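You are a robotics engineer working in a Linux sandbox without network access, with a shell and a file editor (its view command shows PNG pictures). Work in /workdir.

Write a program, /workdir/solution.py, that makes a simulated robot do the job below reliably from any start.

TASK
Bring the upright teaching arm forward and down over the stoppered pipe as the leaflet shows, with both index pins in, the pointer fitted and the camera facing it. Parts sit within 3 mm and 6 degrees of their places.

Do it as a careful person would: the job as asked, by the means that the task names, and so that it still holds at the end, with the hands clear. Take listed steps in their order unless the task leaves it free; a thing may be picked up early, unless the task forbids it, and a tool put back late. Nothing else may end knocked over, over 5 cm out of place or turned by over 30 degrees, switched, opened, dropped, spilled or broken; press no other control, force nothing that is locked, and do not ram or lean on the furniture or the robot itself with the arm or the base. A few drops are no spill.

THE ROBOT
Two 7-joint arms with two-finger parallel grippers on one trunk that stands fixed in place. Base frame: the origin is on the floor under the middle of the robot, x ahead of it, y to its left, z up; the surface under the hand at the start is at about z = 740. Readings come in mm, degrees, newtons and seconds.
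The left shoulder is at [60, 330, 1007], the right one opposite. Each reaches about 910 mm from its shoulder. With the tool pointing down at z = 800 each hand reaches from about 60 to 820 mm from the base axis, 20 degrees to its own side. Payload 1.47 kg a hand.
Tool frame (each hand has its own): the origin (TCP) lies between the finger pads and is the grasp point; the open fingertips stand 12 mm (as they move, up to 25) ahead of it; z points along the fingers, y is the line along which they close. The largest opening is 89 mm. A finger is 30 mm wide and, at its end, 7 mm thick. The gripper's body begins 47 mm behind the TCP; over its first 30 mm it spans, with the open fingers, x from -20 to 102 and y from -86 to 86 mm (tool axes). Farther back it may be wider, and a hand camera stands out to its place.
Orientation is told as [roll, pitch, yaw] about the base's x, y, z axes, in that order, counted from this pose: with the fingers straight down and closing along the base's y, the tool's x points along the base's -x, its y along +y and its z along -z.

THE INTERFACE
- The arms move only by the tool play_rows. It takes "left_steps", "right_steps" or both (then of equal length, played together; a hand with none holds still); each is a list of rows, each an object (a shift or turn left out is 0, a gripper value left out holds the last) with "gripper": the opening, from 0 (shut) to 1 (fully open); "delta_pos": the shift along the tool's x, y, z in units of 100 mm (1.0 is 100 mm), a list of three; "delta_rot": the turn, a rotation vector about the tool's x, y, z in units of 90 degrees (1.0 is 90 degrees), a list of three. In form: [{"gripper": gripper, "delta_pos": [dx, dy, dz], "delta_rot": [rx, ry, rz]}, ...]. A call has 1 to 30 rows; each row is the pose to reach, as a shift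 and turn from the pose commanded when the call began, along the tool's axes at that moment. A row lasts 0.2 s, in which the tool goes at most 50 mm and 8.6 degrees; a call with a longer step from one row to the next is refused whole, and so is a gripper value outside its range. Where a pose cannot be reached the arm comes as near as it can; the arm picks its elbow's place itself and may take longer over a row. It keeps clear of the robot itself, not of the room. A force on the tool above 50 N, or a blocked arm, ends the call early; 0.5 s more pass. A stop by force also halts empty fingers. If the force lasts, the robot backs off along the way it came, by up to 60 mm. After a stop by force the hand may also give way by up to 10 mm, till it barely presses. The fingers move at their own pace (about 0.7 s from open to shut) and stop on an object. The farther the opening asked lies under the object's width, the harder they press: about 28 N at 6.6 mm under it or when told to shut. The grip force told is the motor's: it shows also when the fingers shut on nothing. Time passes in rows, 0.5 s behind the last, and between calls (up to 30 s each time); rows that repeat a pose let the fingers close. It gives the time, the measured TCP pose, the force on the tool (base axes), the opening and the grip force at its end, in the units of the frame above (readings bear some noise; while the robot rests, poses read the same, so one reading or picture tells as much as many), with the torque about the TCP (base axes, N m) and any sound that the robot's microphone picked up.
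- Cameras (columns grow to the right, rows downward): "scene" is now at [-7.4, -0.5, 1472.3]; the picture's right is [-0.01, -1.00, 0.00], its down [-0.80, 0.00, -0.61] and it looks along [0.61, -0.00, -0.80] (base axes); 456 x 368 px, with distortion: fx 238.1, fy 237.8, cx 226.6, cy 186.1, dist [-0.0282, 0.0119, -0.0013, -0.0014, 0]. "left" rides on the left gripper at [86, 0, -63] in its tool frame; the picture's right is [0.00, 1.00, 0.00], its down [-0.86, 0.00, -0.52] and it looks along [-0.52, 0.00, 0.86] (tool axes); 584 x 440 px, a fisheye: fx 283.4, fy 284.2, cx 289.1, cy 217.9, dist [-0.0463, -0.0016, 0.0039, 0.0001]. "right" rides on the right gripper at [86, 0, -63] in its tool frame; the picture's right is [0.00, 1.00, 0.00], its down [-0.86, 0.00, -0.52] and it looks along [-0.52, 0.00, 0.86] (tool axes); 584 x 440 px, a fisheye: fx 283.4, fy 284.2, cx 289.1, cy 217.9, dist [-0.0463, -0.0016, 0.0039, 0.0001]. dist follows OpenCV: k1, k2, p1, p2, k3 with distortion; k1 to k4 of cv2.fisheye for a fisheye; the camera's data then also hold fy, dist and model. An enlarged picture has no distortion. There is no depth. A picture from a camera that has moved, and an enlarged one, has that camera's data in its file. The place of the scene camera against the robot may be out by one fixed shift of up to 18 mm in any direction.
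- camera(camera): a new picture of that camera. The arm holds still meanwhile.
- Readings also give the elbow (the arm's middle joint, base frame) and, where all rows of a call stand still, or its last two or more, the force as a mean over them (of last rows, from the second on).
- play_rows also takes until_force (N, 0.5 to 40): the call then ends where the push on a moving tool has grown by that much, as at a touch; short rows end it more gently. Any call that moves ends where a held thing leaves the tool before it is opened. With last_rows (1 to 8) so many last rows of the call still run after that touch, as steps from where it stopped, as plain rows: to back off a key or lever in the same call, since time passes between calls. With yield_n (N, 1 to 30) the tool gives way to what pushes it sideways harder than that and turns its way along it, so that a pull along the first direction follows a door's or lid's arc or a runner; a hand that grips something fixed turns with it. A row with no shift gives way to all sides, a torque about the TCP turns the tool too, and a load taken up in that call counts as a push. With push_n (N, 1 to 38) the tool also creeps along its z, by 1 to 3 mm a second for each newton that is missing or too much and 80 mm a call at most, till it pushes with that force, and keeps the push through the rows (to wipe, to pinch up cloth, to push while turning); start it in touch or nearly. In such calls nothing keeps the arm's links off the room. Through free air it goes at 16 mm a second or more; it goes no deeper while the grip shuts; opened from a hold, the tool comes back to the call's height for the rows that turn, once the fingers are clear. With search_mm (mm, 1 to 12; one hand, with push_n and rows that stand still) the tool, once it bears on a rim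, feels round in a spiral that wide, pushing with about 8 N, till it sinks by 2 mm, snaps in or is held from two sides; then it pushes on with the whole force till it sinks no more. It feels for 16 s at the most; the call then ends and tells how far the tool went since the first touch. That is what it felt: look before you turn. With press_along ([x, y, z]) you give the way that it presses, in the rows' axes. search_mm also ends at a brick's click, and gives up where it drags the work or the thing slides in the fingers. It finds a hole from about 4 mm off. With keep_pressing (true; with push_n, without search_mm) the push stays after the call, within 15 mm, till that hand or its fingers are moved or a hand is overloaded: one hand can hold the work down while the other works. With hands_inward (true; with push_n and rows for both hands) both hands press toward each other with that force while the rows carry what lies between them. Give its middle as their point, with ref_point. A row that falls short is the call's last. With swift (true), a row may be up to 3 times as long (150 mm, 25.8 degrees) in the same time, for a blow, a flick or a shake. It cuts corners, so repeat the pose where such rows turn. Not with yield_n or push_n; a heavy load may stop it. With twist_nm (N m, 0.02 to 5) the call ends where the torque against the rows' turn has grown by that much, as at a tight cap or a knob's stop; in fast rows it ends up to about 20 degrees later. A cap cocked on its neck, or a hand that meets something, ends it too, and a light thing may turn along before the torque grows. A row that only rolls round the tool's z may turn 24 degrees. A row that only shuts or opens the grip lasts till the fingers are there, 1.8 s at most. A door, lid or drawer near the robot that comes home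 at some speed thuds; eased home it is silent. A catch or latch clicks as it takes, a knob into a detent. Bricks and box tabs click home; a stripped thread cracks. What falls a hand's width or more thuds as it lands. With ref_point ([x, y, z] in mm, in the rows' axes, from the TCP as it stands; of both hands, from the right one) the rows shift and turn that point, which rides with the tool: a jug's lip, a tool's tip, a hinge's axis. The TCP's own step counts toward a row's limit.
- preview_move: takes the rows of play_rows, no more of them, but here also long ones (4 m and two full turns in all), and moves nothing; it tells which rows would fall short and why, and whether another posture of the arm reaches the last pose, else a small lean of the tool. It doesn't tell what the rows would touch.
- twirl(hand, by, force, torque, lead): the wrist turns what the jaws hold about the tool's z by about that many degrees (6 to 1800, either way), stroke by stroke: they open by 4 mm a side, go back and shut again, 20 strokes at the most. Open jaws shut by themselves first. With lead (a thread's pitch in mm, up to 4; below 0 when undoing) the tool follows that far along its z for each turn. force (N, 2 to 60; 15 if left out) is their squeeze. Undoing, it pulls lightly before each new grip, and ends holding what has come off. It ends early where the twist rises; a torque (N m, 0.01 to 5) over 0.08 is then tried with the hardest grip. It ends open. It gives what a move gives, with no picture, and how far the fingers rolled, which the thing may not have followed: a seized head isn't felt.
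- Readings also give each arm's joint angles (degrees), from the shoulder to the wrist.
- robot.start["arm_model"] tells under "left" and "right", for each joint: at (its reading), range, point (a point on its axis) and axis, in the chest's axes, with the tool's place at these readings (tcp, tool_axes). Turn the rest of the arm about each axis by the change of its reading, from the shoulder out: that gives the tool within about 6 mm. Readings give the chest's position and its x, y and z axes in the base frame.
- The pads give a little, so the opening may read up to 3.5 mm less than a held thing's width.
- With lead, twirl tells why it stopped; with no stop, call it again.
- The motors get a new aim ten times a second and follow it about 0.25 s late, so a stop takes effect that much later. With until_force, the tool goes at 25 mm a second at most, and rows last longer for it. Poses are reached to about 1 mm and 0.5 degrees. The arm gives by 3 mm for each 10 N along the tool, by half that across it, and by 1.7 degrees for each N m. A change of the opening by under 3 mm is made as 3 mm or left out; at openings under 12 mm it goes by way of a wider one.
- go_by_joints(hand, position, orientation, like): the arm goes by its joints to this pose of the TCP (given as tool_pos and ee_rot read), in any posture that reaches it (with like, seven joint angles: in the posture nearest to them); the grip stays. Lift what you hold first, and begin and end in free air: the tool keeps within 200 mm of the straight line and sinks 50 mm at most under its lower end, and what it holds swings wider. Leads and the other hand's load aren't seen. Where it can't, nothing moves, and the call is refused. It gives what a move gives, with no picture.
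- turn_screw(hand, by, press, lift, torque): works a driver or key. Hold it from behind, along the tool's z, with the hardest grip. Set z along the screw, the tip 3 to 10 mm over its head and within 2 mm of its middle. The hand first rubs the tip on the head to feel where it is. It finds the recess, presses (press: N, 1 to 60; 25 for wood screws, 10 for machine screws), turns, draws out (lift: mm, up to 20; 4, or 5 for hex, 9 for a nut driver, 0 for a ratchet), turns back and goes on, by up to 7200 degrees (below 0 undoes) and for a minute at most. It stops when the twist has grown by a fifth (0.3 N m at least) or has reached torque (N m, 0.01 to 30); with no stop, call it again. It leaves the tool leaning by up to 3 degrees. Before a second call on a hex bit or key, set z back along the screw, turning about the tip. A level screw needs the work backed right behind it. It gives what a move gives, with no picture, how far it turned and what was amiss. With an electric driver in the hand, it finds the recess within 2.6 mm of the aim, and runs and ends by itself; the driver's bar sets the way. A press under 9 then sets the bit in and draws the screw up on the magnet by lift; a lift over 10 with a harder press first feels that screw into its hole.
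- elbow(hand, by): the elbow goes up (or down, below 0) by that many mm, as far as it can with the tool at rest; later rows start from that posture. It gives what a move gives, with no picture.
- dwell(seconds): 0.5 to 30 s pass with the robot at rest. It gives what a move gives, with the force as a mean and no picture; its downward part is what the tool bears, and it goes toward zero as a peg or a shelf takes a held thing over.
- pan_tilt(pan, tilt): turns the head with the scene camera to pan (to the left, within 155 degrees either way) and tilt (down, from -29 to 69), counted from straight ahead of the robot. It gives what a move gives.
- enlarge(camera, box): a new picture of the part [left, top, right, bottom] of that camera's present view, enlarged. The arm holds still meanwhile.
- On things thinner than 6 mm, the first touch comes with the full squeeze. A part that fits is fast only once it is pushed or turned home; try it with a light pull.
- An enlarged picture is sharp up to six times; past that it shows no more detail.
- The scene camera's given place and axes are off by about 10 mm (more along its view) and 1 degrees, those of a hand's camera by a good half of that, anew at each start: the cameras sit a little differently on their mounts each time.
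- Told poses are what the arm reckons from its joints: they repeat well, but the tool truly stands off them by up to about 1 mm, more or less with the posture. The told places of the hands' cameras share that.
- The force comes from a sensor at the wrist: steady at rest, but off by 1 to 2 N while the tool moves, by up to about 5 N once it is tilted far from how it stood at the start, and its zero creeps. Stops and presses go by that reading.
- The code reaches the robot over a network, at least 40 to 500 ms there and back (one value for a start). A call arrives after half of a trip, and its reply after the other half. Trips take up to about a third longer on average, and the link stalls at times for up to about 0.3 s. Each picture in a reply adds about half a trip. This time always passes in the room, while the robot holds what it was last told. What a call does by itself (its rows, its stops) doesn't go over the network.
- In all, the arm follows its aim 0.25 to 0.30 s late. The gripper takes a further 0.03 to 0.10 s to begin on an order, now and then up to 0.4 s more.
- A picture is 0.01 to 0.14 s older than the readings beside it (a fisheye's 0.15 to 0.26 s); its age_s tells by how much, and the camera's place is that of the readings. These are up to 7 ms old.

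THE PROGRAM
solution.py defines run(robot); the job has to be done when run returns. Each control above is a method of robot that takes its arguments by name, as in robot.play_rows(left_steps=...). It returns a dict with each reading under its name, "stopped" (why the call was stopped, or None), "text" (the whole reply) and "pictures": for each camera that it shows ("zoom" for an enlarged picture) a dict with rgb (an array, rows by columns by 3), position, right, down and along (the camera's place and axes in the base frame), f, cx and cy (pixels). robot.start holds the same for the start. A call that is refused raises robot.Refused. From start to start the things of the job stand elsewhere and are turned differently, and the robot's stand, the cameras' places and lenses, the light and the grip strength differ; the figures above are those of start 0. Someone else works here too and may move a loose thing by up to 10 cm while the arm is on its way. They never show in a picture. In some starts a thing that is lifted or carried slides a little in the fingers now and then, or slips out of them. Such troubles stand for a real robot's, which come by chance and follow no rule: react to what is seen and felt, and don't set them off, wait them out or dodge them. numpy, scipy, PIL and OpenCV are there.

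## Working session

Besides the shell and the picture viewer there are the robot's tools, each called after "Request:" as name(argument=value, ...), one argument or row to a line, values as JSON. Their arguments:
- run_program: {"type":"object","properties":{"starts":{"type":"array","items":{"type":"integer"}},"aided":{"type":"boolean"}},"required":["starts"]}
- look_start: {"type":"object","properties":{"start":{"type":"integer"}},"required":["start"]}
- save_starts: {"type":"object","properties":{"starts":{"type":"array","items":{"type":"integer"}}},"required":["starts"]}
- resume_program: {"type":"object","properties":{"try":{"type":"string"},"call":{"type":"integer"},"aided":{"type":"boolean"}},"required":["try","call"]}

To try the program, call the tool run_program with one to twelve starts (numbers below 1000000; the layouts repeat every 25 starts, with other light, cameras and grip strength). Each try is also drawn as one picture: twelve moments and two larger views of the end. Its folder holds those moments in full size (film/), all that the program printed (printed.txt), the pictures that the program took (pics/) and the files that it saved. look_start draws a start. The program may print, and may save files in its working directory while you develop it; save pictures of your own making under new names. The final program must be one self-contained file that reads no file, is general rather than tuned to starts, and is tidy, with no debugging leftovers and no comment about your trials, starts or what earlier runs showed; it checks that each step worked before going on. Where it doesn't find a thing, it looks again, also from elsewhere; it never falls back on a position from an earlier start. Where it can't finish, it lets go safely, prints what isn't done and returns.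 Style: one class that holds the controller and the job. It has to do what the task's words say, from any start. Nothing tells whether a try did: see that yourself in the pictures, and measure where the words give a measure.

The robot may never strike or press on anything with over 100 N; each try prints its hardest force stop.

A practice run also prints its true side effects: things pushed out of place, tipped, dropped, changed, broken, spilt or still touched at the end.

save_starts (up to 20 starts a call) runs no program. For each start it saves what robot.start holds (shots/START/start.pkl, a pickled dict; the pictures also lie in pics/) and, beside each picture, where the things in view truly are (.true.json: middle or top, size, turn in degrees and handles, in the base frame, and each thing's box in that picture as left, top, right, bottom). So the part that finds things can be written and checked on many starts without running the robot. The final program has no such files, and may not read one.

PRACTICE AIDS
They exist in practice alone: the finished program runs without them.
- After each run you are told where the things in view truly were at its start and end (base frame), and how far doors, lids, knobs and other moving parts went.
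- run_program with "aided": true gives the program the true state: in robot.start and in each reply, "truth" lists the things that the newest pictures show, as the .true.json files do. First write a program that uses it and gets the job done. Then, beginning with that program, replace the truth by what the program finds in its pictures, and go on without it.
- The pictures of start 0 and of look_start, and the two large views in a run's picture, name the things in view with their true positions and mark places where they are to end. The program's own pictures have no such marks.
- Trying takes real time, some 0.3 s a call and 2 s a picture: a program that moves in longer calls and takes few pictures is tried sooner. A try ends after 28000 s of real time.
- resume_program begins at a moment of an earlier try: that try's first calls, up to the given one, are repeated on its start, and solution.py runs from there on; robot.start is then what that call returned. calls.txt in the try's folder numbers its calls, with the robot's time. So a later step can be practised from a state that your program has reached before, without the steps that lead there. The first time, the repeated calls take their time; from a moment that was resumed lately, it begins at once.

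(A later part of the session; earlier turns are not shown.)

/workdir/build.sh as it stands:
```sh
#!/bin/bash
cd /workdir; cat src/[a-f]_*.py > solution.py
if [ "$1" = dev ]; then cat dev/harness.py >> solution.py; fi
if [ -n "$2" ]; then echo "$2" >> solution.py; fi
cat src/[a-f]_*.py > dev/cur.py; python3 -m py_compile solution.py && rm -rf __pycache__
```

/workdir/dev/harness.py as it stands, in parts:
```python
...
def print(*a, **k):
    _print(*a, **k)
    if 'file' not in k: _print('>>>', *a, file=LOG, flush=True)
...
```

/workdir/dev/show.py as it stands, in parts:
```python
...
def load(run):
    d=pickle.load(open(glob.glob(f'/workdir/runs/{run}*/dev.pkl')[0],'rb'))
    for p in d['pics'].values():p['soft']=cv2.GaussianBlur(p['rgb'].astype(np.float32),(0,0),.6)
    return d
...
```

```bash
cd /workdir; cat src/e_seeing.py; cat dev/sim.py; cat dev/harness.py
```

```text
    # -------------------------------------------------------------------------------- seeing

    def develop(self, camera, shot):
        """A picture with its camera's pose and the fingers that block its view."""
        picture = dict(shot, camera=camera, soft=cv2.GaussianBlur(shot['rgb'].astype(np.float32), (0, 0), 0.6))
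        if camera == 'scene':
            return dict(picture, eye=told_pose(shot), fingers=[])
        tool = self.tool(camera)
        return dict(picture, tool=tool, eye=tool @ self.eye[camera],
                    fingers=solids(moved(tool, hand_shapes(self.state[camera + '_opening']))))

    def snap(self):
        return self.develop(self.hand, self.call('camera', camera=self.hand)['pictures'][self.hand])

    def zoom(self, *spots):
        """Enlarged pictures of those spots, each a point and a size, that are in the hand's view."""
        hand, pictures = self.hand, []
        lens, eye = self.lens[hand], self.tool(hand) @ self.eye[hand]
        for point, size in spots:
            centre = project(lens, point, eye)
            if in_view(lens, centre)[0]:
                half = np.clip(size / 2 * lens['f'] / norm(point - eye[:3, 3]), 45, 130)
                frame = np.clip([centre[0] - half, centre[0] + half], 0, lens['rgb'].shape[1::-1])
                reply = self.call('enlarge', camera=hand, box=frame.astype(int).ravel().tolist())
                pictures.append(self.develop(hand, reply['pictures']['zoom']))
        return pictures

    def look_from(self, target, heading, slant, distance):
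        """Points the hand's camera at a spot of the kit's frame. Tells whether it could."""
        hand = self.hand
        axes = turn(Z, heading) @ turn(Y, 31 - slant) @ DOWN
        eye = pose(axes=axes) @ self.eye[hand]
        goal = self.kit @ pose(target - eye[:3, 2] * distance - eye[:3, 3], axes)
        points, bodies = self.hull(WIDEST), self.obstacles(hand)
        plan = clearance(apply(goal, points), bodies) > 20 and self.route(
            hand, self.joints(hand), self.aim[hand], [goal], points, bodies)
        if plan:
            self.travel(goal, WIDEST, plan[0])
        return bool(plan)

    def spot_kit(self, picture):
        """The kit's pose as one picture shows it, or None.

        The fit starts from the blue socket and the red turntable, and from where the kit is thought to be.
        """
        masks, best = colour_masks(picture), (0.4, None)
        guesses = [] if self.kit is None else [self.kit @ pose((0, y, 0)) for y in (0, -10, 10)]
        sockets, turntables = (
            [on_level(picture, centre, TABLE + height)[0, :2] for centre, area, _ in blobs(masks[colour])]
            for colour, height in (('blue', 23), ('red', 38)))
        for socket, rim in product(sockets, turntables):
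            line = socket - rim - 28 * unit(rim - picture['eye'][:2, 3])
            yaw = np.degrees(np.arctan2(line[1], line[0]) - np.arctan2(SOCKET[1], SOCKET[0]))
            if abs(norm(line) - norm(SOCKET)) < 25 and abs(yaw) < 45:
                guesses.append(pose((*socket, TABLE), turn(Z, yaw)) @ pose((-SOCKET[0], -SOCKET[1], 0)))
        for guess in guesses:
            x, hits, marks = fit_outlines([picture], lambda x: kit_shapes(guess @ nudge(x), self.angles),
                                          (10, 10, 10, 0.7, 0.7, 4), (12, 8, 5, 3, 2))
            best = max(best, (hits.sum() / (marks.sum() + 50), guess @ nudge(x)), key=lambda b: b[0])
        return best[1]

    def find_kit(self):
        """Finds the kit roughly, and then the leaflet behind it, with the head's camera."""
        for pan, tilt in ((0, 50), (15, 45), (-15, 45), (40, 50), (-40, 50), (0, 62)):
            self.call('pan_tilt', pan=pan, tilt=tilt)
            reply = self.call('enlarge', camera='scene', box=[130, 90, 330, 270])
            picture = self.develop('scene', reply['pictures']['zoom'])
            seen = self.spot_kit(picture)
            if seen is not None:
                self.kit = levelled(seen)
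                return self.find_leaflet(picture, seen)
        raise RuntimeError('the teaching arm was not found')

    def find_leaflet(self, picture, kit):
        """Places the leaflet where its lower edge best parts the mat from what is not mat."""
        sheet = box((0,), np.linspace(-204, 204, 13), (0,))
        marks = np.vstack([sheet + (4, 0, 9), sheet + (14, 0, 26), sheet - (8, 0, 0),
                           box((5, 15, 25), (-232, -220, 220, 232), (0,))])
        signs = np.where(marks[:, 2] > 0, -1, 1)
        mat, best = colour_masks(picture)['mat'] * 2.0 - 1, (0, None)
        for yaw, x, y in product(range(-15, 16, 3), range(80, 260, 5), range(-330, 60, 12)):
            place = pose((x, y, 0), turn(Z, yaw))
            pixels = project(picture, apply(kit @ place, marks))
            seen = in_view(picture, pixels)
            columns, rows = pixels[seen].round().astype(int).T
            best = max(best, (signs[seen] @ mat[rows, columns], place), key=lambda b: b[0])
        self.leaflet_place = best[1] if best[0] > 20 else pose((125, -160, 0))
        self.leaflet = moved(self.kit @ self.leaflet_place, LEAFLET)

    def calibrate(self):
        """Fits the kit's pose and both hand cameras' mounts to pictures from several sides."""
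        ring, disc, pictures = (20, -190, 15), (-22, 0, 85), []
        views = {'right': [((0, -150, 40), 0, 45, 400), ((0, -60, 110), 0, 80, 330), (disc, 0, 75, 200),
                           (ring, -70, 31, 165), ((0, -170, 20), -180, 15, 270), (ring, -250, 31, 165),
                           ((0, -150, 40), -270, 45, 330)],
                 'left': [((0, -70, 60), 5, 45, 400), ((0, -60, 110), 15, 75, 330), (disc, 15, 50, 200),
                          (ring, 70, 31, 165), ((0, -170, 12), 170, 15, 260), (ring, 250, 31, 165),
                          ((0, -20, 50), 275, 40, 370)]}
        for hand in views:
            self.use(hand)
            for view in views[hand]:
                if not self.look_from(*view):
                    continue
                if view[0] in (ring, disc):
                    pictures += self.zoom((apply(self.kit, view[0]), 150))
                    continue
                picture = self.snap()
                seen = self.spot_kit(picture)
                if seen is not None:
                    pictures.append(dict(picture, seen=seen))
                    self.reconcile(pictures)
            if sum(picture['camera'] == hand and 'seen' in picture for picture in pictures) < 2:
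                raise RuntimeError(f'the {hand} hand did not get a good look at the teaching arm')
        if self.reconcile(pictures, (5, 3, 2, 1.5, 1)) < 0.5:
            raise RuntimeError('the pictures do not agree on where the teaching arm is')
        self.survey(*(dict(p, eye=p['tool'] @ self.eye[p['camera']]) for p in pictures))

    def centring(self, hand, pictures):
        """The sideways shift of a hand's camera that puts the TCP midway between the open pads."""
        def pads(x):
            pad = box((-14.5 - x[4], 14.5 + x[4]), (45.3 + x[3], 53.3 + x[3]), (-26, 12))
            return [(pad * (1, side, 1), 'dark') for side in (1, -1)]

        views = [dict(p, fingers=[]) for p in pictures if p['camera'] == hand and 'seen' in p]
        x, _, _ = fit_outlines(views, pads, (3, 2, 3, 1, 0.5), (4, 2.5, 1.5, 0.8),
                               lambda x, _: pose(x[:3]) @ self.eye[hand])
        return (self.eye[hand] @ inv(self.told_eye[hand]))[1, 3] + x[1]

    def reconcile(self, pictures, reaches=()):
        """Finds the kit's pose and the mounts that explain where each picture shows the kit.

        With reaches it goes on to the pictures' edges, allowing for the arm's own small error in
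        each, and gives the share of the kit's outlines that lies on them.
        """
        guess, pictures = levelled(self.kit), [dict(p, slot=18 + 3 * k) for k, p in enumerate(pictures)]
        spread = np.r_[(20, 20, 1, 0, 0, 5) + (4, 4, 4, 0.5, 0.5, 0.5) * 2, np.full(3 * len(pictures), 0.4)]
        landmarks = np.vstack([box((-60, 60), (-220, 40), (PLATE,)), [(0, 0, 100)]])

        def mount_of(x, hand):
            return nudge(x[6 + 6 * HANDS.index(hand):]) @ self.told_eye[hand]

        def eye_of(x, picture):
            return pose(x[picture['slot']:][:3]) @ picture['tool'] @ mount_of(x, picture['camera'])

        def misses(scaled):
            x = scaled * spread
            return np.concatenate([scaled] + [
                (project(p, apply(guess @ nudge(x), landmarks), eye_of(x, p))
                 - project(p, apply(p['seen'], landmarks))).ravel() for p in pictures if 'seen' in p])

        x = least_squares(misses, np.zeros(len(spread)), loss='soft_l1', f_scale=2, ftol=1e-4).x * spread
        if reaches:
            x[[7, 13]], spread[[7, 13]] = [self.centring(hand, pictures) for hand in HANDS], 0
        x, hits, marks = fit_outlines(pictures, lambda x: kit_shapes(guess @ nudge(x), self.angles),
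                                      spread, reaches, eye_of, x)
        self.kit, self.eye = guess @ nudge(x), {hand: mount_of(x, hand) for hand in HANDS}
        self.dbg = x
        self.leaflet = moved(self.kit @ self.leaflet_place, LEAFLET)
        return hits.sum() / (marks.sum() + 1)

    def open_view(self, picture, height):
        """Which pixels show this height over the bench with nothing known in the way."""
        rows, columns = picture['rgb'].shape[:2]
        grid = np.dstack(np.meshgrid(np.arange(2, columns, 4), np.arange(2, rows, 4)))
        pixels = grid.reshape(-1, 2)
        points = on_level(picture, pixels, self.kit[2, 3] + height)
        free = in_view(picture, pixels) & within(apply(inv(self.kit), points), BENCH)
        for body in solids(self.scenery()) + picture['fingers']:
            free[free] = ~hidden(picture['eye'][:3, 3], points[free], body, 2, 0)
        free = free.reshape(grid.shape[:2]).astype(np.uint8)
        return cv2.resize(free, (columns, rows), interpolation=cv2.INTER_NEAREST) > 0

    def guesses(self, picture, kind, centre):
        """The odds and the poses in which a part might rest with its body at this pixel."""
        for pitch, roll, odds in PARTS[kind]['rests']:
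            rest = resting(kind, pitch, roll)
            floor, height = self.kit[2, 3], middle_of(kind, rest)[2]
            if within(apply(inv(self.kit), on_level(picture, centre, floor + PLATE + height)[0]), ON_PLATE):
                if (kind, pitch) == ('pointer', 0):
                    continue
                floor += PLATE
            x, y, _ = on_level(picture, centre, floor + height)[0]
            for yaw in range(0, 360, 360 if pitch % 180 == 0 and kind != 'camera' else 15):
                yield odds, pose((x, y, floor), turn(Z, yaw)) @ rest

    def detect(self, picture):
        """(score, kind, place) of the loose parts that a picture shows."""
        masks, found = colour_masks(picture), []
        low, high = self.open_view(picture, 15), self.open_view(picture, 85)
        origin = picture['eye'][:3, 3]
        width = max(3, round(4.5 * picture['f'] / (origin[2] - self.kit[2, 3])))
        brush = cv2.getStructuringElement(cv2.MORPH_ELLIPSE, (width | 1, width | 1))
        for mask, kinds, valid in ((masks['dark'] | masks['cyan'], ('pipe', 'camera'), low),
                                   (masks['lime'], ('stopper',), low), (masks['yellow'], ('pin',), low),
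                                   (masks['red'], ('pointer',), high)):
            mask = cv2.morphologyEx((mask & valid).astype(np.uint8), cv2.MORPH_CLOSE, brush)
            for centre, area, patch in blobs(cv2.morphologyEx(mask, cv2.MORPH_OPEN, brush)):
                size = norm(on_level(picture, centre, self.kit[2, 3] + 15) - origin) / picture['f']
                if 150 < area * size ** 2 < 3500:
                    found.append(max(((odds * likeness(picture, PARTS[kind]['shapes'], place, patch, valid), kind, place)
                                      for kind in kinds for odds, place in self.guesses(picture, kind, centre)),
                                     key=lambda guess: guess[0]))
        bodies = solids(self.scenery())
        return [(score, kind, place) for score, kind, place in found if score > 0.45
                and within(apply(inv(self.kit), place[:3, 3]), BENCH) and clearance(middle_of(kind, place), bodies) > 4]

    def survey(self, *pictures):
        """Brings the list of loose parts, and the pointer's holder, up to date with pictures."""
        self.loose = [old for old in self.loose if not self.refuted(pictures, *old[1:])]
        for picture in pictures:
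            for score, kind, place in self.detect(picture):
                middle = middle_of(kind, place)
                score -= norm(middle - picture['eye'][:3, 3]) / 4000
                same = [old for old in self.loose if norm(middle_of(*old[1:]) - middle) < 20]
                if all(score > old[0] for old in same) and not self.refuted(pictures, kind, place):
                    self.forget(middle)
                    self.loose.append((score, kind, place))
                    if kind == 'pointer' and place[2, 2] > 0.9:
                        self.find_holder(picture, place)

    def refuted(self, pictures, kind, place):
        """Whether some picture shows the bare mat where this part's body would be."""
        points = middle_of(kind, place) + box((-4, 0, 4), (-4, 0, 4), (0,))
        for picture in pictures:
            pixels = project(picture, points)
            if in_view(picture, pixels).all() and not any(
                    hidden(picture['eye'][:3, 3], points, body, 3).any()
                    for body in solids(self.scenery()) + picture['fingers']):
                columns, rows = pixels.round().astype(int).T
                if colour_masks(picture)['mat'][rows, columns].all():
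                    return True
        return False

    def forget(self, middle):
        self.loose = [old for old in self.loose if norm(middle_of(*old[1:]) - middle) >= 20]

    def find_holder(self, picture, pointer):
        """Turns the holder about the pointer that stands in it till its top shows least of the mat."""
        top, mat = box((-18, 0, 18), range(-15, 86, 10), (28,)), colour_masks(picture)['mat']

        def bare(place):
            pixels = project(picture, apply(place, top))
            seen = in_view(picture, pixels)
            columns, rows = pixels[seen].round().astype(int).T
            return mat[rows, columns].sum() + 0.5 * (~seen).sum()

        places = [pose((*pointer[:2, 3], self.kit[2, 3]), turn(Z, yaw)) for yaw in range(0, 360, 4)]
        self.holder = moved(min(places, key=bare), HOLDER)

    def refine(self, pictures, things=(), kit_spread=(0,) * 9, reaches=(5, 3, 1.5, 0.8), but=()):
        """Fits the kit and some things, each (kind, place, frame, spread in that frame), to pictures.

        Gives the kit's pose, its angles, the things' places and, for each of them and last for the
        kit, the share of its outline that lies on edges.
        """
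        def unpack(x):
            return self.kit @ nudge(x), self.angles + x[6:9], [
                frame @ nudge(x[9 + 6 * k:]) @ inv(frame) @ place
                for k, (_, place, frame, _) in enumerate(things)]

        def build(x):
            kit, angles, places = unpack(x)
            shapes = [shape for thing, place in zip(things, places)
                      for shape in moved(place, PARTS[thing[0]]['shapes'])]
            shapes += [(corners, colour if any(kit_spread) else None) for corners, colour in kit_shapes(kit, angles)]
            return shapes + self.fitted_shapes(kit, angles, but)

        x, hits, marks = fit_outlines(pictures, build, np.concatenate([kit_spread, *(t[3] for t in things)]), reaches)
        cuts = np.cumsum([len(PARTS[thing[0]]['shapes']) for thing in things], dtype=int)
        return *unpack(x), [h.sum() / (m.sum() + 5) for h, m in zip(np.split(hits, cuts), np.split(marks, cuts))]

# kinematic dry run of the whole job with perception stubbed
import sys,pickle,glob,json,time,traceback
exec(open('/workdir/dev/cur.py').read())
np.set_printoptions(precision=0,suppress=True,linewidth=200)
import warnings; warnings.filterwarnings('ignore', message='Gimbal')
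def truth(n):
    T={}
    for f in glob.glob(f'/workdir/shots/{n}/**/*.true.json',recursive=True):
        j=json.load(open(f));j=j if isinstance(j,list) else j.get('things',j)
        for t in j:T[(t['name'],tuple(t['centre']))]=t
    L=[];holder=[]
    for t in T.values():
        k=t['name'].split()[-1];c=np.array(t['centre'],float)
        if k=='arm':Y=c[1]
        if k not in PARTS:continue
        pitch=90 if t['tilt']>45 else 0
        yaw={'pin':t['yaw'],'camera':t['yaw']+90*(pitch>0)}.get(k,0)
        r=pose(axes=turn(Z,yaw))@resting(k,pitch,0)
        mid=apply(r,(0,0,max(c[:,2].max() for c,_ in PARTS[k]['shapes'])/2))
        place=pose((c[0]-mid[0],c[1]-mid[1],740))@r;L.append((.8,k,place))
        if k=='pointer':holder=moved(pose((c[0],c[1],740),turn(Z,t['yaw'])),HOLDER)
    return Y,L,holder
class R:
    class Refused(Exception):pass
class Sim(TeachingArmJob):
    verbose=False
    def setup(s,Y,L,holder,leaf):s.T=(Y,L,holder,leaf);s.notes=[];s.n=0;s.cpu=0;s.t0=time.process_time();s.bad=[];s.cmd=dict(s.aim)
    def step(s,h,goal):
        q=s.joints(h)
        for _ in range(3):
            tool,points,lines=s.chain(h,q);J=np.hstack([np.cross(lines,tool[:3,3]-points)/300,lines]).T
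            e=np.r_[(goal-tool)[:3,3]/300,Rotation.from_matrix(goal[:3,:3]@tool[:3,:3].T).as_rotvec()]
            q=q+np.degrees(J.T@np.linalg.solve(J@J.T+1e-4*np.eye(6),e))
        lo,hi=np.transpose(s.state['arm_model'][h]['range'])
        if ((q<lo)|(q>hi)).any() or q[3]<12:s.bad.append(('limit',h,q.round()))
        s.state[h+'_joint angles']=q;s.state[h+'_tool_pos']=goal[:3,3];s.state[h+'_ee_rot']=Rotation.from_matrix(goal[:3,:3]@DOWN).as_euler('xyz',degrees=True);s.cmd[h]=goal
    def call(s,control,**a):
        s.n+=1;h=s.hand;s.cpu=max(s.cpu,time.process_time()-s.t0)
        if control=='play_rows':
            c=s.cmd[h]
            for r in a[h+'_steps']:
                if 'delta_pos' in r:
                    g=c@nudge(np.r_[np.array(r['delta_pos'])*100,np.array(r['delta_rot'])*90]);d=apart(s.cmd[h],g)
                    if d[0]>50 or d[1]>8.6:s.bad.append(('long row',d))
                    s.step(h,g)
                if 'gripper' in r:s.state[h+'_opening']=r['gripper']*WIDEST
        if control=='go_by_joints':
            g=pose(a['position'],Rotation.from_euler('xyz',a['orientation'],degrees=True).as_matrix()@DOWN);like=np.array(a['like'])
            for _ in range(30):
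                r=s.reach(h,s.joints(h),g)
                if r is None:break
                f=np.linalg.svd(r[2])[2][-1];k=f@(like-s.joints(h))
                if abs(k)<.3:break
                s.state[h+'_joint angles']=s.joints(h)+f*np.clip(k,-6,6);s.step(h,g)
            s.step(h,g)
        if s.verbose and control!='pan_tilt':print('  ',control[:2],h[0],len(a.get(h+'_steps',[])),s.state[h+'_tool_pos'],s.state[h+'_ee_rot'],s.joints(h))
        s.t0=time.process_time();return dict(stopped=None)
    def find_kit(s):
        s.kit=pose((623,s.T[0],740));s.leaflet_place=s.T[3];s.leaflet=moved(s.kit@s.leaflet_place,LEAFLET)
    def look_from(s,*v):
        r=super().look_from(*v)
        if not r:s.notes.append('nolook %s %d'%(s.hand[0],v[1]))
        return r
    def snap(s):return dict(camera=s.hand,tool=s.tool(s.hand))
    def zoom(s,*a):return []
    def spot_kit(s,p):return s.kit
    def reconcile(s,*a):return 1
    def survey(s,*p):
        if not s.holder:s.loose=list(s.T[1]);s.holder=s.T[2]
    def examine(s,kind,place):s.forget(middle_of(kind,place));s.loose.append((1,kind,place));return place
    def close_on(s,w):s.state[s.hand+'_opening']=w;return True
    def sight(s,name=None):return name and seat_of(name,s.kit,s.angles)
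    def inspect(s,name):return seat_of(name,s.kit,s.angles)
    def measure(s):pass
    def plan_pick(s,name,place):
        r=super().plan_pick(name,place);s.notes.append('%s:%s%d'%(name[:4],r[0][0],r[1][1]));return r
    def put_down(s):
        super().put_down();s.notes.append('down')
    def feed(s,name,seat,short=0):
        if short:s.notes.append('short%g'%short)
        super().feed(name,seat,short)
    def persist(s,step,*a):
        if s.verbose:print('STEP',step.__name__,a)
        return step(*a)
def scatter(Y,L,holder,rng):
    # move each loose part by up to 10 cm, keeping it clear of the others and of the kit
    out=[]
    for sc,k,p in L:
        for _ in range(100):
            a=rng.uniform(0,360);d=turn(Z,a)@X*rng.uniform(0,100);m=middle_of(k,p)*(1,1,0)
            t=pose(m+d,turn(Z,rng.uniform(-40,40)))@pose(-m);q=t@p
            hs=moved(t,holder) if k=='pointer' else []
            pts=np.vstack([skin(box(*zip(c.min(0),c.max(0))),8) for c,_ in moved(q,PARTS[k]['shapes'])+hs])
            others=[x for _,kk,pp in out+L[len(out)+1:] for x in moved(pp,PARTS[kk]['shapes'])]+(holder if k!='pointer' else [])
            if clearance(pts,solids(others+kit_shapes(pose((623,Y,740)),np.zeros(3))))>15 and pts[:,0].min()>330 and (pts[:,0].max()<710 or pts[:,1].min()>Y+90):break
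        else:q=p;hs=holder
        if k=='pointer':holder=hs
        out.append((sc,k,q))
    return out,holder
def go(n,seed=0,verbose=False):
    r=R();r.start=pickle.load(open(f'/workdir/shots/{n}/start.pkl','rb'));j=Sim(r);j.verbose=verbose
    Y,L,holder=truth(n);rng=np.random.default_rng(seed*100+n)
    if seed:L,holder=scatter(Y,L,holder,rng)
    if verbose:print([(k,middle_of(k,p)) for _,k,p in L])
    j.setup(Y,L,holder,pose((rng.uniform(100,160),rng.uniform(-215,-90),0),turn(Z,rng.uniform(-7,7))));t0=time.time()
    import io,contextlib;o=io.StringIO()
    with contextlib.redirect_stdout(sys.stdout if verbose else o):j.work()
    return '%d/%d %.0fs cpu%.0f n%d %s | %s %s'%(n,seed,time.time()-t0,j.cpu,j.n,' '.join(j.notes),o.getvalue().replace('The teaching arm is set up.','OK').strip()[:100],j.bad[:2] or '')
def go2(a):return go(*a)
if __name__=='__main__':
    if sys.argv[1]=='v':print(go(int(sys.argv[2]),int(sys.argv[3]),True))
    else:
        from multiprocessing import Pool
        with Pool(2) as P:
            for l in P.imap(go2,[(n,int(s)) for s in sys.argv[1:] for n in range(12)]):print(l,flush=True)


# ======================= dev harness (not part of the final program) =======================
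import pickle, time, traceback, sys
np.set_printoptions(precision=1, suppress=True, linewidth=200)
LOG = open('log.txt', 'w')
def log(*a): print(*a, file=LOG, flush=True)
_print = print
def print(*a, **k):
    _print(*a, **k)
    if 'file' not in k: _print('>>>', *a, file=LOG, flush=True)
def six(t): return np.r_[t[:3, 3], Rotation.from_matrix(t[:3, :3]).as_rotvec(degrees=True)]
def rpy(t): return Rotation.from_matrix(t[:3, :3] @ DOWN).as_euler('xyz', degrees=True)
def slim(p): return {k: v for k, v in p.items() if k not in ('soft', 'masks')}
import warnings; warnings.filterwarnings('ignore', message='Gimbal')
class Dev(TeachingArmJob):
    n = 0; pics = []; fits = []; truth = {}; states = {}
    def call(self, control, **a):
        t0 = time.time(); r = super().call(control, **a); self.n += 1
        if r.get('truth'): self.truth = r['truth']
        h = self.hand
        if control in ('play_rows', 'go_by_joints') and h:
            rows = a.get(h + '_steps', [])
            extra = [l for l in r['text'].split('\n') if l and not l.startswith(('t:', 'left_', 'right_', 'chest', 'head', 'stop', 'truth')) and 'joints allow' not in l]
            log('  #%d t%.0f' % (self.n, r['t']), control[:2], h[0], len(rows), {k: v for k, v in a.items() if k in ('until_force', 'push_n')} or '',
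                self.tool(h)[:3, 3], rpy(self.tool(h)).round(), 'F', np.array(r[h + '_force']), 'op', r[h + '_opening'],
                'J', self.joints(h).round().astype(int).tolist(), (r['stopped'] or '')[:150], ' '.join(extra)[:200])
        return r
    def develop(self, camera, shot):
        p = super().develop(camera, shot); p['n'] = self.n; p['truth'] = self.truth
        if camera != 'scene': p['tool'] = self.tool(camera); p['opening'] = self.state[camera + '_opening']
        self.pics.append(p); return p
    def tr(self, word):
        return [(t['centre'], t.get('yaw'), t.get('tilt')) for t in self.truth if word in t['name']]
    def tang(self): return [t['now'] for w in JOINTS for t in self.truth if t['name'].endswith(w) and 'now' in t]
    def refine(self, pictures, things=(), kit_spread=(0,) * 9, reaches=(5, 3, 1.5, 0.8), but=()):
        out = super().refine(pictures, things, kit_spread, reaches, but)
        who = sys._getframe(1).f_code.co_name
        self.fits.append(dict(who=who, pics=[p['n'] for p in pictures], things=things, kit_spread=kit_spread, reaches=reaches, but=but, out=out, kit=self.kit, angles=self.angles, fitted=dict(self.fitted)))
        log('  fit%d' % (len(self.fits) - 1), who, [p['n'] for p in pictures], *([t[0], six(inv(t[2]) @ p @ inv(t[1]) @ t[2])] for t, p in zip(things, out[2])),
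            *(('kit', six(inv(self.kit) @ out[0])[:3], out[1]) if any(kit_spread) else ()), 'share', np.array(out[3]) * 100,
            *(('TRUE', self.tang()) if who == 'measure' else ()))
        return out
    def calibrate(self):
        log('rough kit', six(self.kit), 'leaflet', six(self.leaflet_place))
        super().calibrate()
        with np.printoptions(precision=2): log('kit', six(self.kit), 'mounts', *(six(self.eye[h] @ inv(self.told_eye[h])) for h in HANDS))
        for s, k, p in self.loose: log('  loose %.2f' % s, k, middle_of(k, p), p[:3, 2])
    def examine(self, kind, place):
        r = super().examine(kind, place)
        log('  examine', kind, None if r is None else (apply(r, (0, 0, max(c[:, 2].max() for c, _ in PARTS[kind]['shapes']) / 2)), r[:3, 2], r[:3, 1]), 'TRUE', self.tr(kind if kind != 'pipe' else 'practice'))
        return r
    def inspect(self, name):
        r = super().inspect(name); log('  inspect', name, None if r is None else (misfit(SEATS[name][0], self.fitted[name]), self.fitted[name][:2, 2] * 57.3), 'TRUE', self.tr(SEATS[name][0] if name != 'pipe' else 'practice'), self.tang()); return r
    def plan_pick(self, name, place):
        t0 = time.time(); r = super().plan_pick(name, place); log('  pick', name, r[0], r[1], '%.1fs' % (time.time() - t0)); return r
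    def persist(self, step, *a):
        log('STEP', step.__name__, *a, 'call', self.n)
        self.states[self.n] = pickle.loads(pickle.dumps({k: v for k, v in self.__dict__.items() if k not in ('robot', 'troubles', 'state', 'lens', 'steps')}))
        self.states[self.n]['state'] = {k: v for k, v in self.state.items() if k not in ('pictures', 'text')}
        return super().persist(step, *a)
RESUME = None
def make(robot):
    if not RESUME: return Dev(robot)
    import glob
    d = pickle.load(open(glob.glob('/workdir/runs/%s*/dev.pkl' % RESUME[0])[0], 'rb')); st = d['states'][RESUME[1]]
    job = Dev.__new__(Dev); job.__dict__.update(st); job.robot = robot; job.troubles = (RuntimeError, robot.Refused)
    job.fitted = job.fitted if isinstance(job.fitted, dict) else {n: pose() for n in job.fitted}
    job.state.update(robot.start); job.lens = d.get('lens') or {h: next(p for n, p in d['pics'].items() if p['camera'] == h and p.get('model') == 'fisheye') for h in HANDS}
    job.n = RESUME[1]; k = sorted(d['states']).index(RESUME[1]) + d.get('first', 0) if len(RESUME) < 3 else RESUME[2]
    job.first = k; steps = job.steps()[k:]; job.steps = lambda: steps
    return job
def run(robot):
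    job = make(robot); t0 = time.time()
    try:
        job.work()
    except Exception:
        log(traceback.format_exc()); _print(traceback.format_exc()[-900:])
    finally:
        _print('real %.0fs, robot %.0fs, %d calls' % (time.time() - t0, job.state['t'], job.n))
        pickle.dump(dict(pics={p['n']: slim(p) for p in job.pics}, fits=job.fits, states=job.states, eye=job.eye, told_eye=job.told_eye, kit=job.kit, first=getattr(job, 'first', 0), lens={h: slim(p) for h, p in job.lens.items()}), open('dev.pkl', 'wb'))
```

```bash
cd /workdir; cat src/c_vision.py
```

```text
# ---------------------------------------------------------------------------------- pictures

# How the logarithms of red, green and blue step up at the edge of a shape of each colour.
TINTS = {'dark': (0, -1, 0), 'yellow': (1, 0, -1), 'red': (1, -1, 0), 'warm': (1, -1, 0),
         'lime': (0, 1, -1), 'blue': (-1, 0, 1), 'cyan': (-1, 1, 0)}


def told_pose(shot):
    return pose(shot['position'], np.transpose([shot['right'], shot['down'], shot['along']]))


def project(picture, points, eye=None):
    """Pixels of points in the base frame."""
    eye = picture['eye'] if eye is None else eye
    x, y, z = ((np.atleast_2d(points) - eye[:3, 3]) @ eye[:3, :3]).T
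    if picture.get('model') == 'fisheye':
        off = np.hypot(x, y) + 1e-9
        angle = np.minimum(np.arctan2(off, z), 1.5)
        scale = angle * np.polyval([*picture['dist'][::-1], 1], angle ** 2) / off
    else:
        scale = 1 / np.maximum(z, 1e-3)
    return np.c_[picture['f'] * x * scale + picture['cx'],
                 picture.get('fy', picture['f']) * y * scale + picture['cy']]


def on_level(picture, pixels, height):
    """Where the rays of these pixels meet a level; far away if they don't."""
    flat = (np.atleast_2d(pixels) - (picture['cx'], picture['cy'])) / (
        picture['f'], picture.get('fy', picture['f']))
    rays = np.c_[flat, np.ones(len(flat))]
    if picture.get('model') == 'fisheye':
        angle = off = norm(flat, axis=1) + 1e-9
        for _ in range(6):
            angle = off / np.polyval([*picture['dist'][::-1], 1], angle ** 2)
        rays = np.c_[flat * (np.sin(angle) / off)[:, None], np.cos(angle)]
    rays = rays @ picture['eye'][:3, :3].T
    origin = picture['eye'][:3, 3]
    return origin + rays * (abs(origin[2] - height) / np.maximum(-rays[:, 2:], 1e-3))


def in_view(picture, pixels):
    rows, columns = picture['rgb'].shape[:2]
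    inside = within(pixels, ((4, 4), (columns - 5, rows - 5)))
    if picture.get('model') == 'fisheye':
        inside &= norm(pixels - (picture['cx'], picture['cy']), axis=1) < 0.92 * picture['f']
    return inside


def colour_masks(picture):
    """Which pixels have the colours of the parts and of the bench's mat."""
    if 'masks' not in picture:
        soft = cv2.GaussianBlur(picture['soft'], (0, 0), 0.5 if 'model' in picture else 1.5)
        red, green, blue = np.log(soft + 10).transpose(2, 0, 1)
        warm, sunny = red - green, green - blue
        masks = dict(yellow=(sunny > 0.75) & (warm > 0.05), lime=(sunny > 0.6) & (warm < -0.08),
                     red=(warm > 0.6) & (sunny < 0.6), blue=(sunny < -0.17) & (warm < -0.12),
                     cyan=(warm < -0.3) & (abs(sunny + 0.03) < 0.14))
        plain = ~np.any(list(masks.values()), axis=0)
        masks['mat'] = plain & (sunny - warm > 0.17) & (warm < 0)
        level = np.median(green[masks['mat']]) if masks['mat'].mean() > 0.02 else 4.6
        masks['dark'] = plain & (level - green > 0.15) & (
            sunny - warm < 0.1 + 0.15 * (level - green))
        picture['masks'] = masks
    return picture['masks']


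def blobs(mask):
    """Centre, area and pixels of each larger patch of a mask."""
    count, labels, stats, centres = cv2.connectedComponentsWithStats(mask.astype(np.uint8))
    return [(centres[k], stats[k, 4], labels == k) for k in range(1, count) if stats[k, 4] >= 15]


def likeness(picture, shapes, place, patch, valid):
    """How well a part at this place covers a patch of colour: 1 at best."""
    pixels = [project(picture, corners) for corners, _ in moved(place, shapes)]
    rows, columns = patch.shape
    left, top = np.clip(np.vstack(pixels).min(0) - 6, 0, (columns - 1, rows - 1)).astype(int)
    right, bottom = np.clip(np.vstack(pixels).max(0) + 7, 1, (columns, rows)).astype(int)
    window = np.s_[top:bottom, left:right]
    label = np.zeros(patch[window].shape, np.uint8)
    facing = (picture['eye'][:3, 3] - place[:3, 3]) @ place[:3, 1] > 20
    for corners, (_, colour) in zip(pixels, shapes):
        if colour != 'cyan' or facing:
            hull = cv2.convexHull(np.clip((corners - (left, top)) * 8, -2e4, 2e4).astype(np.int32))
            cv2.fillConvexPoly(label, hull, {'plain': 1, 'cyan': 3}.get(colour, 2), shift=3)
    masks, seen = colour_masks(picture), valid[window]
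    body, steel, lenses = label >= 2, (label == 1) & seen, (label == 3) & seen
    shared = np.count_nonzero(body & patch[window])
    score = shared / (np.count_nonzero(body & seen) + 0.5 * np.count_nonzero(body & ~seen)
                      + np.count_nonzero(patch) - shared)
    slack = 0.02 * np.count_nonzero(body) + 1
    bare = np.count_nonzero(steel & masks['mat'][window])
    score *= 1 - 0.4 * (bare + 0.3 * slack) / (np.count_nonzero(steel) + slack)
    cyan = masks['cyan'][window] & patch[window]
    return score * (1 - 0.3 * np.count_nonzero(cyan ^ lenses) / (np.count_nonzero(cyan | lenses) + slack))


def outline(picture, eye, shapes, bodies):
    """Marks along the visible outlines of shapes, each as a blend of two of their corners."""
    origin, marks, offset = eye[:3, 3], [], 0
    for index, (corners, colour) in enumerate(shapes):
        rays = corners - origin
        ahead = unit(rays.mean(0))
        if colour and (rays @ ahead).min() > 5:
            right = unit(np.cross(eye[:3, 1], ahead))
            flat = np.c_[rays @ right, rays @ np.cross(ahead, right)] / (rays @ ahead)[:, None]
            first = cv2.convexHull((flat * 1000).astype(np.float32), returnPoints=False).ravel()
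            second = np.roll(first, -1)
            run = np.r_[0, np.cumsum(norm(flat[second] - flat[first], axis=1))] * picture['f']
            along = np.arange(3.5, run[-1], max(7, run[-1] / 200))
            side = np.searchsorted(run, along) - 1
            marks.append(np.c_[first[side] + offset, second[side] + offset, np.full(len(side), index),
                               (along - run[side]) / (run[side + 1] - run[side])])
        offset += len(corners)
    marks = np.vstack(marks + [np.zeros((0, 4))])
    (first, second, shape), blend = marks[:, :3].astype(int).T, marks[:, 3:]
    corners = np.vstack([corners for corners, _ in shapes])
    edge = corners[second] - corners[first]
    points = corners[first] + blend * edge
    pixels = project(picture, points, eye)
    tangent = project(picture, points + 1e-3 * edge, eye) - pixels
    keep = in_view(picture, pixels)
    for index, body in enumerate(bodies + picture['fingers']):
        test = keep & (shape != index)
        if body and test.any():
            keep[test] = ~hidden(origin, points[test], body)
    found = dict(first=first, second=second, blend=blend, shape=shape, pixel=pixels,
                 normal=tangent[:, ::-1] * (1, -1) / (norm(tangent, axis=1)[:, None] + 1e-12),
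                 size=norm(points - origin, axis=1) / picture['f'])
    return {key: values[keep] for key, values in found.items()}


def find_edges(picture, marks, shapes, reach):
    """For each mark, the pixel of the best edge within reach across it, and whether there is one."""
    limit = np.maximum(reach / marks['size'], 1.5)[:, None]
    half = int(limit.max() * 2 + 8)
    steps = np.arange(-half, half + 1) / 2
    normal, profile = marks['normal'], 0
    for aside in (-1.5, 0, 1.5):
        start = marks['pixel'] + aside * normal[:, ::-1] * (1, -1)
        at = (start[:, None] + steps[:, None] * normal[:, None]).astype(np.float32)
        profile = profile + cv2.remap(picture['soft'], at, None, cv2.INTER_LINEAR,
                                      borderMode=cv2.BORDER_REPLICATE) / 3
    rise, steps = np.log((profile[:, :-6] + 12) / (profile[:, 6:] + 12)), steps[3:-3]
    tints = np.array([TINTS.get(shapes[index][1], (0, 0, 0)) for index in marks['shape']])
    contrast = np.where(tints.any(1)[:, None], np.einsum('nsc,nc->ns', rise, tints), abs(rise).max(2))
    peaks = (contrast >= np.roll(contrast, 1, 1)) & (contrast >= np.roll(contrast, -1, 1))
    merit = np.where(peaks & (abs(steps) <= limit), contrast * np.exp(-0.7 * (steps / limit) ** 2), -1)
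    best = np.arange(len(merit)), merit.argmax(1)
    change = (profile[:, :-6] - profile[:, 6:])[best]
    slope = np.maximum(np.einsum('nsc,nc->ns', profile[:, 2:-4] - profile[:, 4:-2], change), 0)
    shift = steps[best[1]]
    for _ in range(3):
        weight = (slope ** 2 + 1e-6) * np.exp(-(steps - shift[:, None]) ** 2 / 8)
        shift = weight @ steps / weight.sum(1)
    return marks['pixel'] + shift[:, None] * normal, (merit[best] > 0) & (contrast[best] > 0.13)


def fit_outlines(pictures, build, spread, reaches, eye_of=lambda x, picture: picture['eye'], x=None):
    """Finds the x, expected within spread of zero, for which build(x) lies on the pictures' edges.

    Gives x and, for each shape, how many of its marks lie on an edge and how many it has.
    """
    spread = np.array(spread, float)
    free = np.flatnonzero(spread)
    x = np.zeros(len(spread)) if x is None else x.copy()
    hits = shape = np.zeros(0, int)
    shapes = build(x)
    for reach in reaches:
        shapes = build(x)
        bodies = [solid(corners) for corners, _ in shapes]
        views = [(picture, outline(picture, eye_of(x, picture), shapes, bodies)) for picture in pictures]
        views = [(picture, marks) for picture, marks in views if len(marks['size'])]
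        if not views:
            return x, np.zeros(len(shapes)), np.zeros(len(shapes))
        for picture, marks in views:
            marks['edge'], marks['found'] = find_edges(picture, marks, shapes, reach)

        def misses(x):
            corners, out = np.vstack([corners for corners, _ in build(x)]), []
            for picture, m in views:
                points = corners[m['first']] * (1 - m['blend']) + corners[m['second']] * m['blend']
                off = project(picture, points, eye_of(x, picture)) - m['edge']
                out.append((off * m['normal']).sum(1) * m['size'])
            return np.concatenate(out)

        found, size, shape = (np.concatenate([marks[key] for _, marks in views])
                              for key in ('found', 'size', 'shape'))
        miss, step = misses(x), np.zeros(len(free))
        slopes = np.array([(misses(x + probe) - miss) / 0.01 for probe in np.eye(len(x))[free] * 0.01]).T
        for _ in range(12):
            outlying = (miss + slopes @ step) / np.maximum(max(reach / 4, 0.3), size / 2)
            weight = found / (1 + outlying ** 2) ** 2 / np.maximum(size, 0.15) ** 2 / 5
            step = -np.linalg.solve(slopes.T @ (weight[:, None] * slopes) + np.diag(spread[free] ** -2),
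                                    slopes.T @ (weight * miss) + x[free] / spread[free] ** 2)
        x[free] += step
        hits = found & (abs(miss + slopes @ step) < np.maximum(0.5, 0.8 * size))
    return x, np.bincount(shape, hits, len(shapes)), np.bincount(shape, minlength=len(shapes))
```

```bash
cd /workdir; export OMP_NUM_THREADS=1; ./build.sh dev; python3 dev/sim.py v 0 0 2>&1 | cut -c1-170 | head -70
```

```text
[('pin', array([451.,   1., 748.])), ('pin', array([ 490., -114.,  748.])), ('pipe', array([535., 235., 758.])), ('stopper', array([761., 150., 752.])), ('camera', array(
STEP prepare ()
   pl l 6 [ 320.  350. 1080.] [0. 0. 0.] [  53.  -56.  -32.  132.  -26.   98. -150.]
   go l 0 [ 320.  350. 1080.] [0. 0. 0.] [  57.  -58.  -33.  132.  -28.  100. -148.]
   pl r 8 [ 320. -390. 1080.] [0. 0. 0.] [  44.  -55.  -33.  131.  -26.   98. -160.]
   go r 0 [ 320. -390. 1080.] [0. 0. 0.] [  55.  -60.  -36.  131.  -31.  102. -152.]
   pl r 12 [ 438.  -39. 1022.] [  0. -14.   0.] [  80.  -10.  -36.  120.  -18.   59. -128.]
   pl r 7 [402.  51. 930.] [  0. -49.   0.] [ 80.   1. -19. 133. -72.  43. -65.]
   pl r 6 [513. 111. 891.] [  0. -44.   0.] [ 70.  25. -21. 110. -57.  30. -81.]
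   pl r 21 [645. -80. 833.] [  0.   0. -70.] [ 35.  41. -16.  82.  12.  59. -94.]
   pl r 16 [628. -61. 936.] [   0.   16. -180.] [ 64.  29. -44.  98.  17.  47.  16.]
   pl r 11 [641. -80. 833.] [ -0.   0. 110.] [ 55.  49. -46.  81.  37.  65.  73.]
   pl r 7 [ 622. -175.  973.] [ -0. -14.  90.] [ 53.  29. -54.  90.  39.  75.  80.]
   pl r 21 [ 435. -308. 1039.] [  -1.    5. -103.] [ 63. -34. -49. 125. -20.  79. -54.]
   pl r 15 [ 320. -390. 1080.] [-0.  0. -0.] [  71.  -71.  -38.  129.  -39.  112. -140.]
   go r 0 [ 320. -390. 1080.] [0. 0. 0.] [  55.  -60.  -36.  131.  -31.  102. -152.]
   pl l 11 [ 441.   24. 1041.] [ -0. -14.   5.] [  76.   -7.  -32.  114.  -16.   63. -124.]
   pl l 6 [419.  -5. 949.] [  0. -44.  15.] [ 77.  -1. -20. 130. -58.  52. -70.]
   pl l 7 [553.  97. 921.] [  0. -19.  15.] [  60.   10.  -32.  120.  -12.   39. -127.]
   pl l 10 [643. -78. 832.] [-0. -0. 70.] [ 44.  65. -24.  41.  22.  77. -82.]
   pl l 15 [624. -60. 917.] [ -0.  16. 170.] [ 70.  45. -49.  80.  32.  55.   9.]
   pl l 13 [643. -82. 832.] [   0.    0. -110.] [ 50.  71. -49.  37.  46.  83.  93.]
STEP install ('pipe',)
Giving up: the pipe lies out of reach. Not done: pipe, stopper, upper arm, forearm, wrist, joint angles, shoulder pin, elbow pin, pointer, camera.
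The hand could not be taken clear: no clear route for the left hand.
0/0 16s cpu0 n20 nolook l 275 |  
```

```bash
cd /workdir; export OMP_NUM_THREADS=1; python3 dev/sim.py v 9 0 2>&1 | cut -c1-170 | head -30; python3 -c "
import pickle,numpy as np
np.set_printoptions(precision=2,suppress=True)
s=pickle.load(open('shots/9/start.pkl','rb'))
for h in ('left','right'):
  for k,v in s['arm_model'][h].items():print(h,k,np.array(v).tolist())
print(s['chest position'],s['chest axes'])
"
```

```text
[('pin', array([430., -30., 748.])), ('pin', array([448.,  30., 748.])), ('pipe', array([617., 221., 758.])), ('stopper', array([674., 174., 752.])), ('camera', array([ 6
STEP prepare ()
   pl l 7 [ 320.  350. 1080.] [-0.  0.  0.] [  48.  -54.  -30.  132.  -24.   97. -154.]
   go l 0 [ 320.  350. 1080.] [0. 0. 0.] [  57.  -58.  -33.  132.  -28.  100. -148.]
   pl r 7 [ 320. -390. 1080.] [ 0.  0. -0.] [-45. -45.  20. 133.  14.  90. 150.]
   go r 0 [ 320. -390. 1080.] [0. 0. 0.] [-93. -69.  38. 129.  37. 110. 117.]
   pl r 21 [ 641. -340.  890.] [  0.   0. 110.] [-132.  -46.  113.   93.   45.   71.   42.]
   pl r 8 [ 641. -129.  833.] [  0.   0. 110.] [-119.  -55.  119.   86.   50.   69.   62.]
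Giving up: the right hand did not get a good look at the teaching arm. Not done: finding the kit, pipe, stopper, upper arm, forearm, wrist, joint angles, shoulder pin, el
The hand could not be taken clear: no clear route for the right hand.
9/0 3s cpu2 n6 nolook r 0 nolook r 0 nolook r 0 nolook r -70 nolook r -180 nolook r -270 |  
left at [60.5, -24.61, -21.97, 115.82, -9.01, 87.18, -139.02]
left range [[-175.0, 175.0], [-116.0, 118.0], [-175.0, 175.0], [-3.0, 181.0], [-175.0, 175.0], [-95.0, 178.0], [-175.0, 175.0]]
left point [[60.0, 330.0, 0.0], [60.0, 330.0, 0.0], [-0.1, 436.2, 266.4], [38.8, 407.3, 286.7], [308.5, 190.6, 346.6], [308.5, 190.6, 346.6], [366.1, 140.9, 249.6]]
left axis [[0.0, 0.0, -1.0], [0.8704, 0.4924, 0.0], [0.2051, -0.3625, -0.9092], [0.6396, 0.7527, -0.1558], [-0.7562, 0.6526, 0.0484], [0.6534, 0.7571, 0.0007], [-0.0011, 0.0, 1.0]]
left slides [False, False, False, False, False, False, False]
left tcp [366.3, 140.9, 99.8]
left tool_axes [[-1.0, -0.0033, -0.0011], [-0.0033, 1.0, 0.0], [0.0011, 0.0, -1.0]]
right at [-54.5, -14.59, 7.71, 108.34, 1.9, 86.16, 132.76]
right range [[-175.0, 175.0], [-116.0, 118.0], [-175.0, 175.0], [-3.0, 181.0], [-175.0, 175.0], [-95.0, 178.0], [-175.0, 175.0]]
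right point [[60.0, -330.0, 0.0], [60.0, -330.0, 0.0], [17.1, -269.9, 283.5], [52.1, -306.8, 296.7], [289.9, -559.5, 350.8], [289.9, -559.5, 350.8], [341.5, -615.2, 253.8]]
right axis [[0.0, 0.0, 1.0], [0.8141, 0.5807, 0.0], [-0.1463, 0.2051, 0.9677], [0.7314, 0.6811, -0.0338], [0.6783, -0.7317, -0.0675], [0.7333, 0.6799, -0.0007], [-0.0009, 0.0, -1.0]]
right slides [False, False, False, False, False, False, False]
right tcp [341.3, -615.2, 104.0]
right tool_axes [[-1.0, -0.0013, 0.0009], [-0.0013, 1.0, 0.0], [-0.0009, 0.0, -1.0]]
[0.0, -0.0, 1007.1] [[1.0, 0.0, 0.0], [0.0, 1.0, 0.0], [0.0, 0.0, 1.0]]
```

```bash
cd /workdir; python3 -c "
import pickle,numpy as np
np.set_printoptions(precision=0,suppress=True,linewidth=200)
for n in range(12):
  s=pickle.load(open(f'shots/{n}/start.pkl','rb'))
  print(n,*[x for h in ('left','right') for x in (np.array(s[h+'_tool_pos']),np.array(s[h+'_ee_rot']),np.array(s[h+'_joint angles']))],np.array(s['chest position']))
"; ls runs | tail -22 | tr '\n' ' '
```

```text
0 [ 348.  180. 1120.] [ 0.  0. -0.] [  64.  -33.  -25.  118.  -13.   92. -138.] [ 369. -132. 1134.] [ 0.  0. -0.] [  58.  -22.  -20.  109.   -7.   91. -140.] [  -0.    0. 1007.]
1 [ 388.  253. 1085.] [ 0. -0.  0.] [  76.  -42.  -42.  122.  -27.   92. -138.] [ 448. -116. 1037.] [0. 0. 0.] [  36.   -7.   -7.  113.   -1.   74. -150.] [   0.   -0. 1007.]
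2 [ 416.  202. 1045.] [ 0.  0. -0.] [  38.  -20.  -16.  124.   -6.   76. -155.] [ 367. -137. 1136.] [ 0. -0.  0.] [  63.  -23.  -23.  110.   -9.   92. -139.] [   0.    0. 1007.]
3 [ 434.  159. 1066.] [0. 0. 0.] [  82.  -21.  -48.  114.  -16.   81. -142.] [ 355. -165. 1119.] [ 0. -0.  0.] [  65.  -30.  -25.  117.  -12.   91. -138.] [   0.    0. 1007.]
4 [ 402.  230. 1070.] [0. 0. 0.] [  83.  -41.  -46.  121.  -28.   90. -135.] [ 381.  -93. 1096.] [ 0. -0.  0.] [  46.  -15.   -8.  112.   -2.   84. -141.] [   0.   -0. 1007.]
5 [ 421.  191. 1038.] [ 0. -0. -0.] [  39.  -19.  -15.  123.   -5.   75. -154.] [ 410. -215. 1061.] [-0. -0. -0.] [  79.  -34.  -45.  122.  -24.   84. -139.] [  -0.    0. 1007.]
6 [ 363.  145. 1124.] [ 0.  0. -0.] [  62.  -25.  -23.  113.  -10.   90. -139.] [ 382.  -87. 1106.] [ 0. -0. -0.] [  47.  -14.   -8.  109.   -2.   85. -141.] [   0.   -0. 1007.]
7 [ 373.  119. 1124.] [0. 0. 0.] [  40.  -19.   -5.  110.   -2.   89. -144.] [ 410. -215. 1079.] [ 0. -0.  0.] [  79.  -34.  -44.  119.  -23.   87. -139.] [   0.   -0. 1007.]
8 [ 401.  231. 1090.] [ 0.  0. -0.] [  69.  -33.  -38.  119.  -20.   88. -144.] [ 382.  -88. 1113.] [ 0. -0.  0.] [  45.  -14.   -7.  108.   -2.   86. -141.] [   0.   -0. 1007.]
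9 [ 366.  141. 1107.] [ 0. -0.  0.] [  60.  -25.  -22.  116.   -9.   87. -139.] [ 341. -615. 1111.] [0. 0. 0.] [-54. -15.   8. 108.   2.  86. 133.] [   0.   -0. 1007.]
10 [ 426.  180. 1069.] [ 0.  0. -0.] [  39.  -17.  -14.  117.   -4.   80. -154.] [ 366. -140. 1120.] [-0.  0.  0.] [  62.  -24.  -23.  113.   -9.   90. -139.] [  -0.   -0. 1007.]
11 [ 396.  239. 1086.] [ 0.  0. -0.] [  67.  -34.  -38.  121.  -20.   88. -144.] [ 387.  -60. 1098.] [ 0. -0.  0.] [  35.  -10.    4.  106.    1.   84. -141.] [   0.    0. 1007.]
001_start0 003_start0 004_start0 005_start0 006_start0 007_start0 008_start0 009_start0 010_start0 011_start1 012_start1 013_start1 014_start1 015_start1 016_start1 017_start1 018_start1 019_start2 
```

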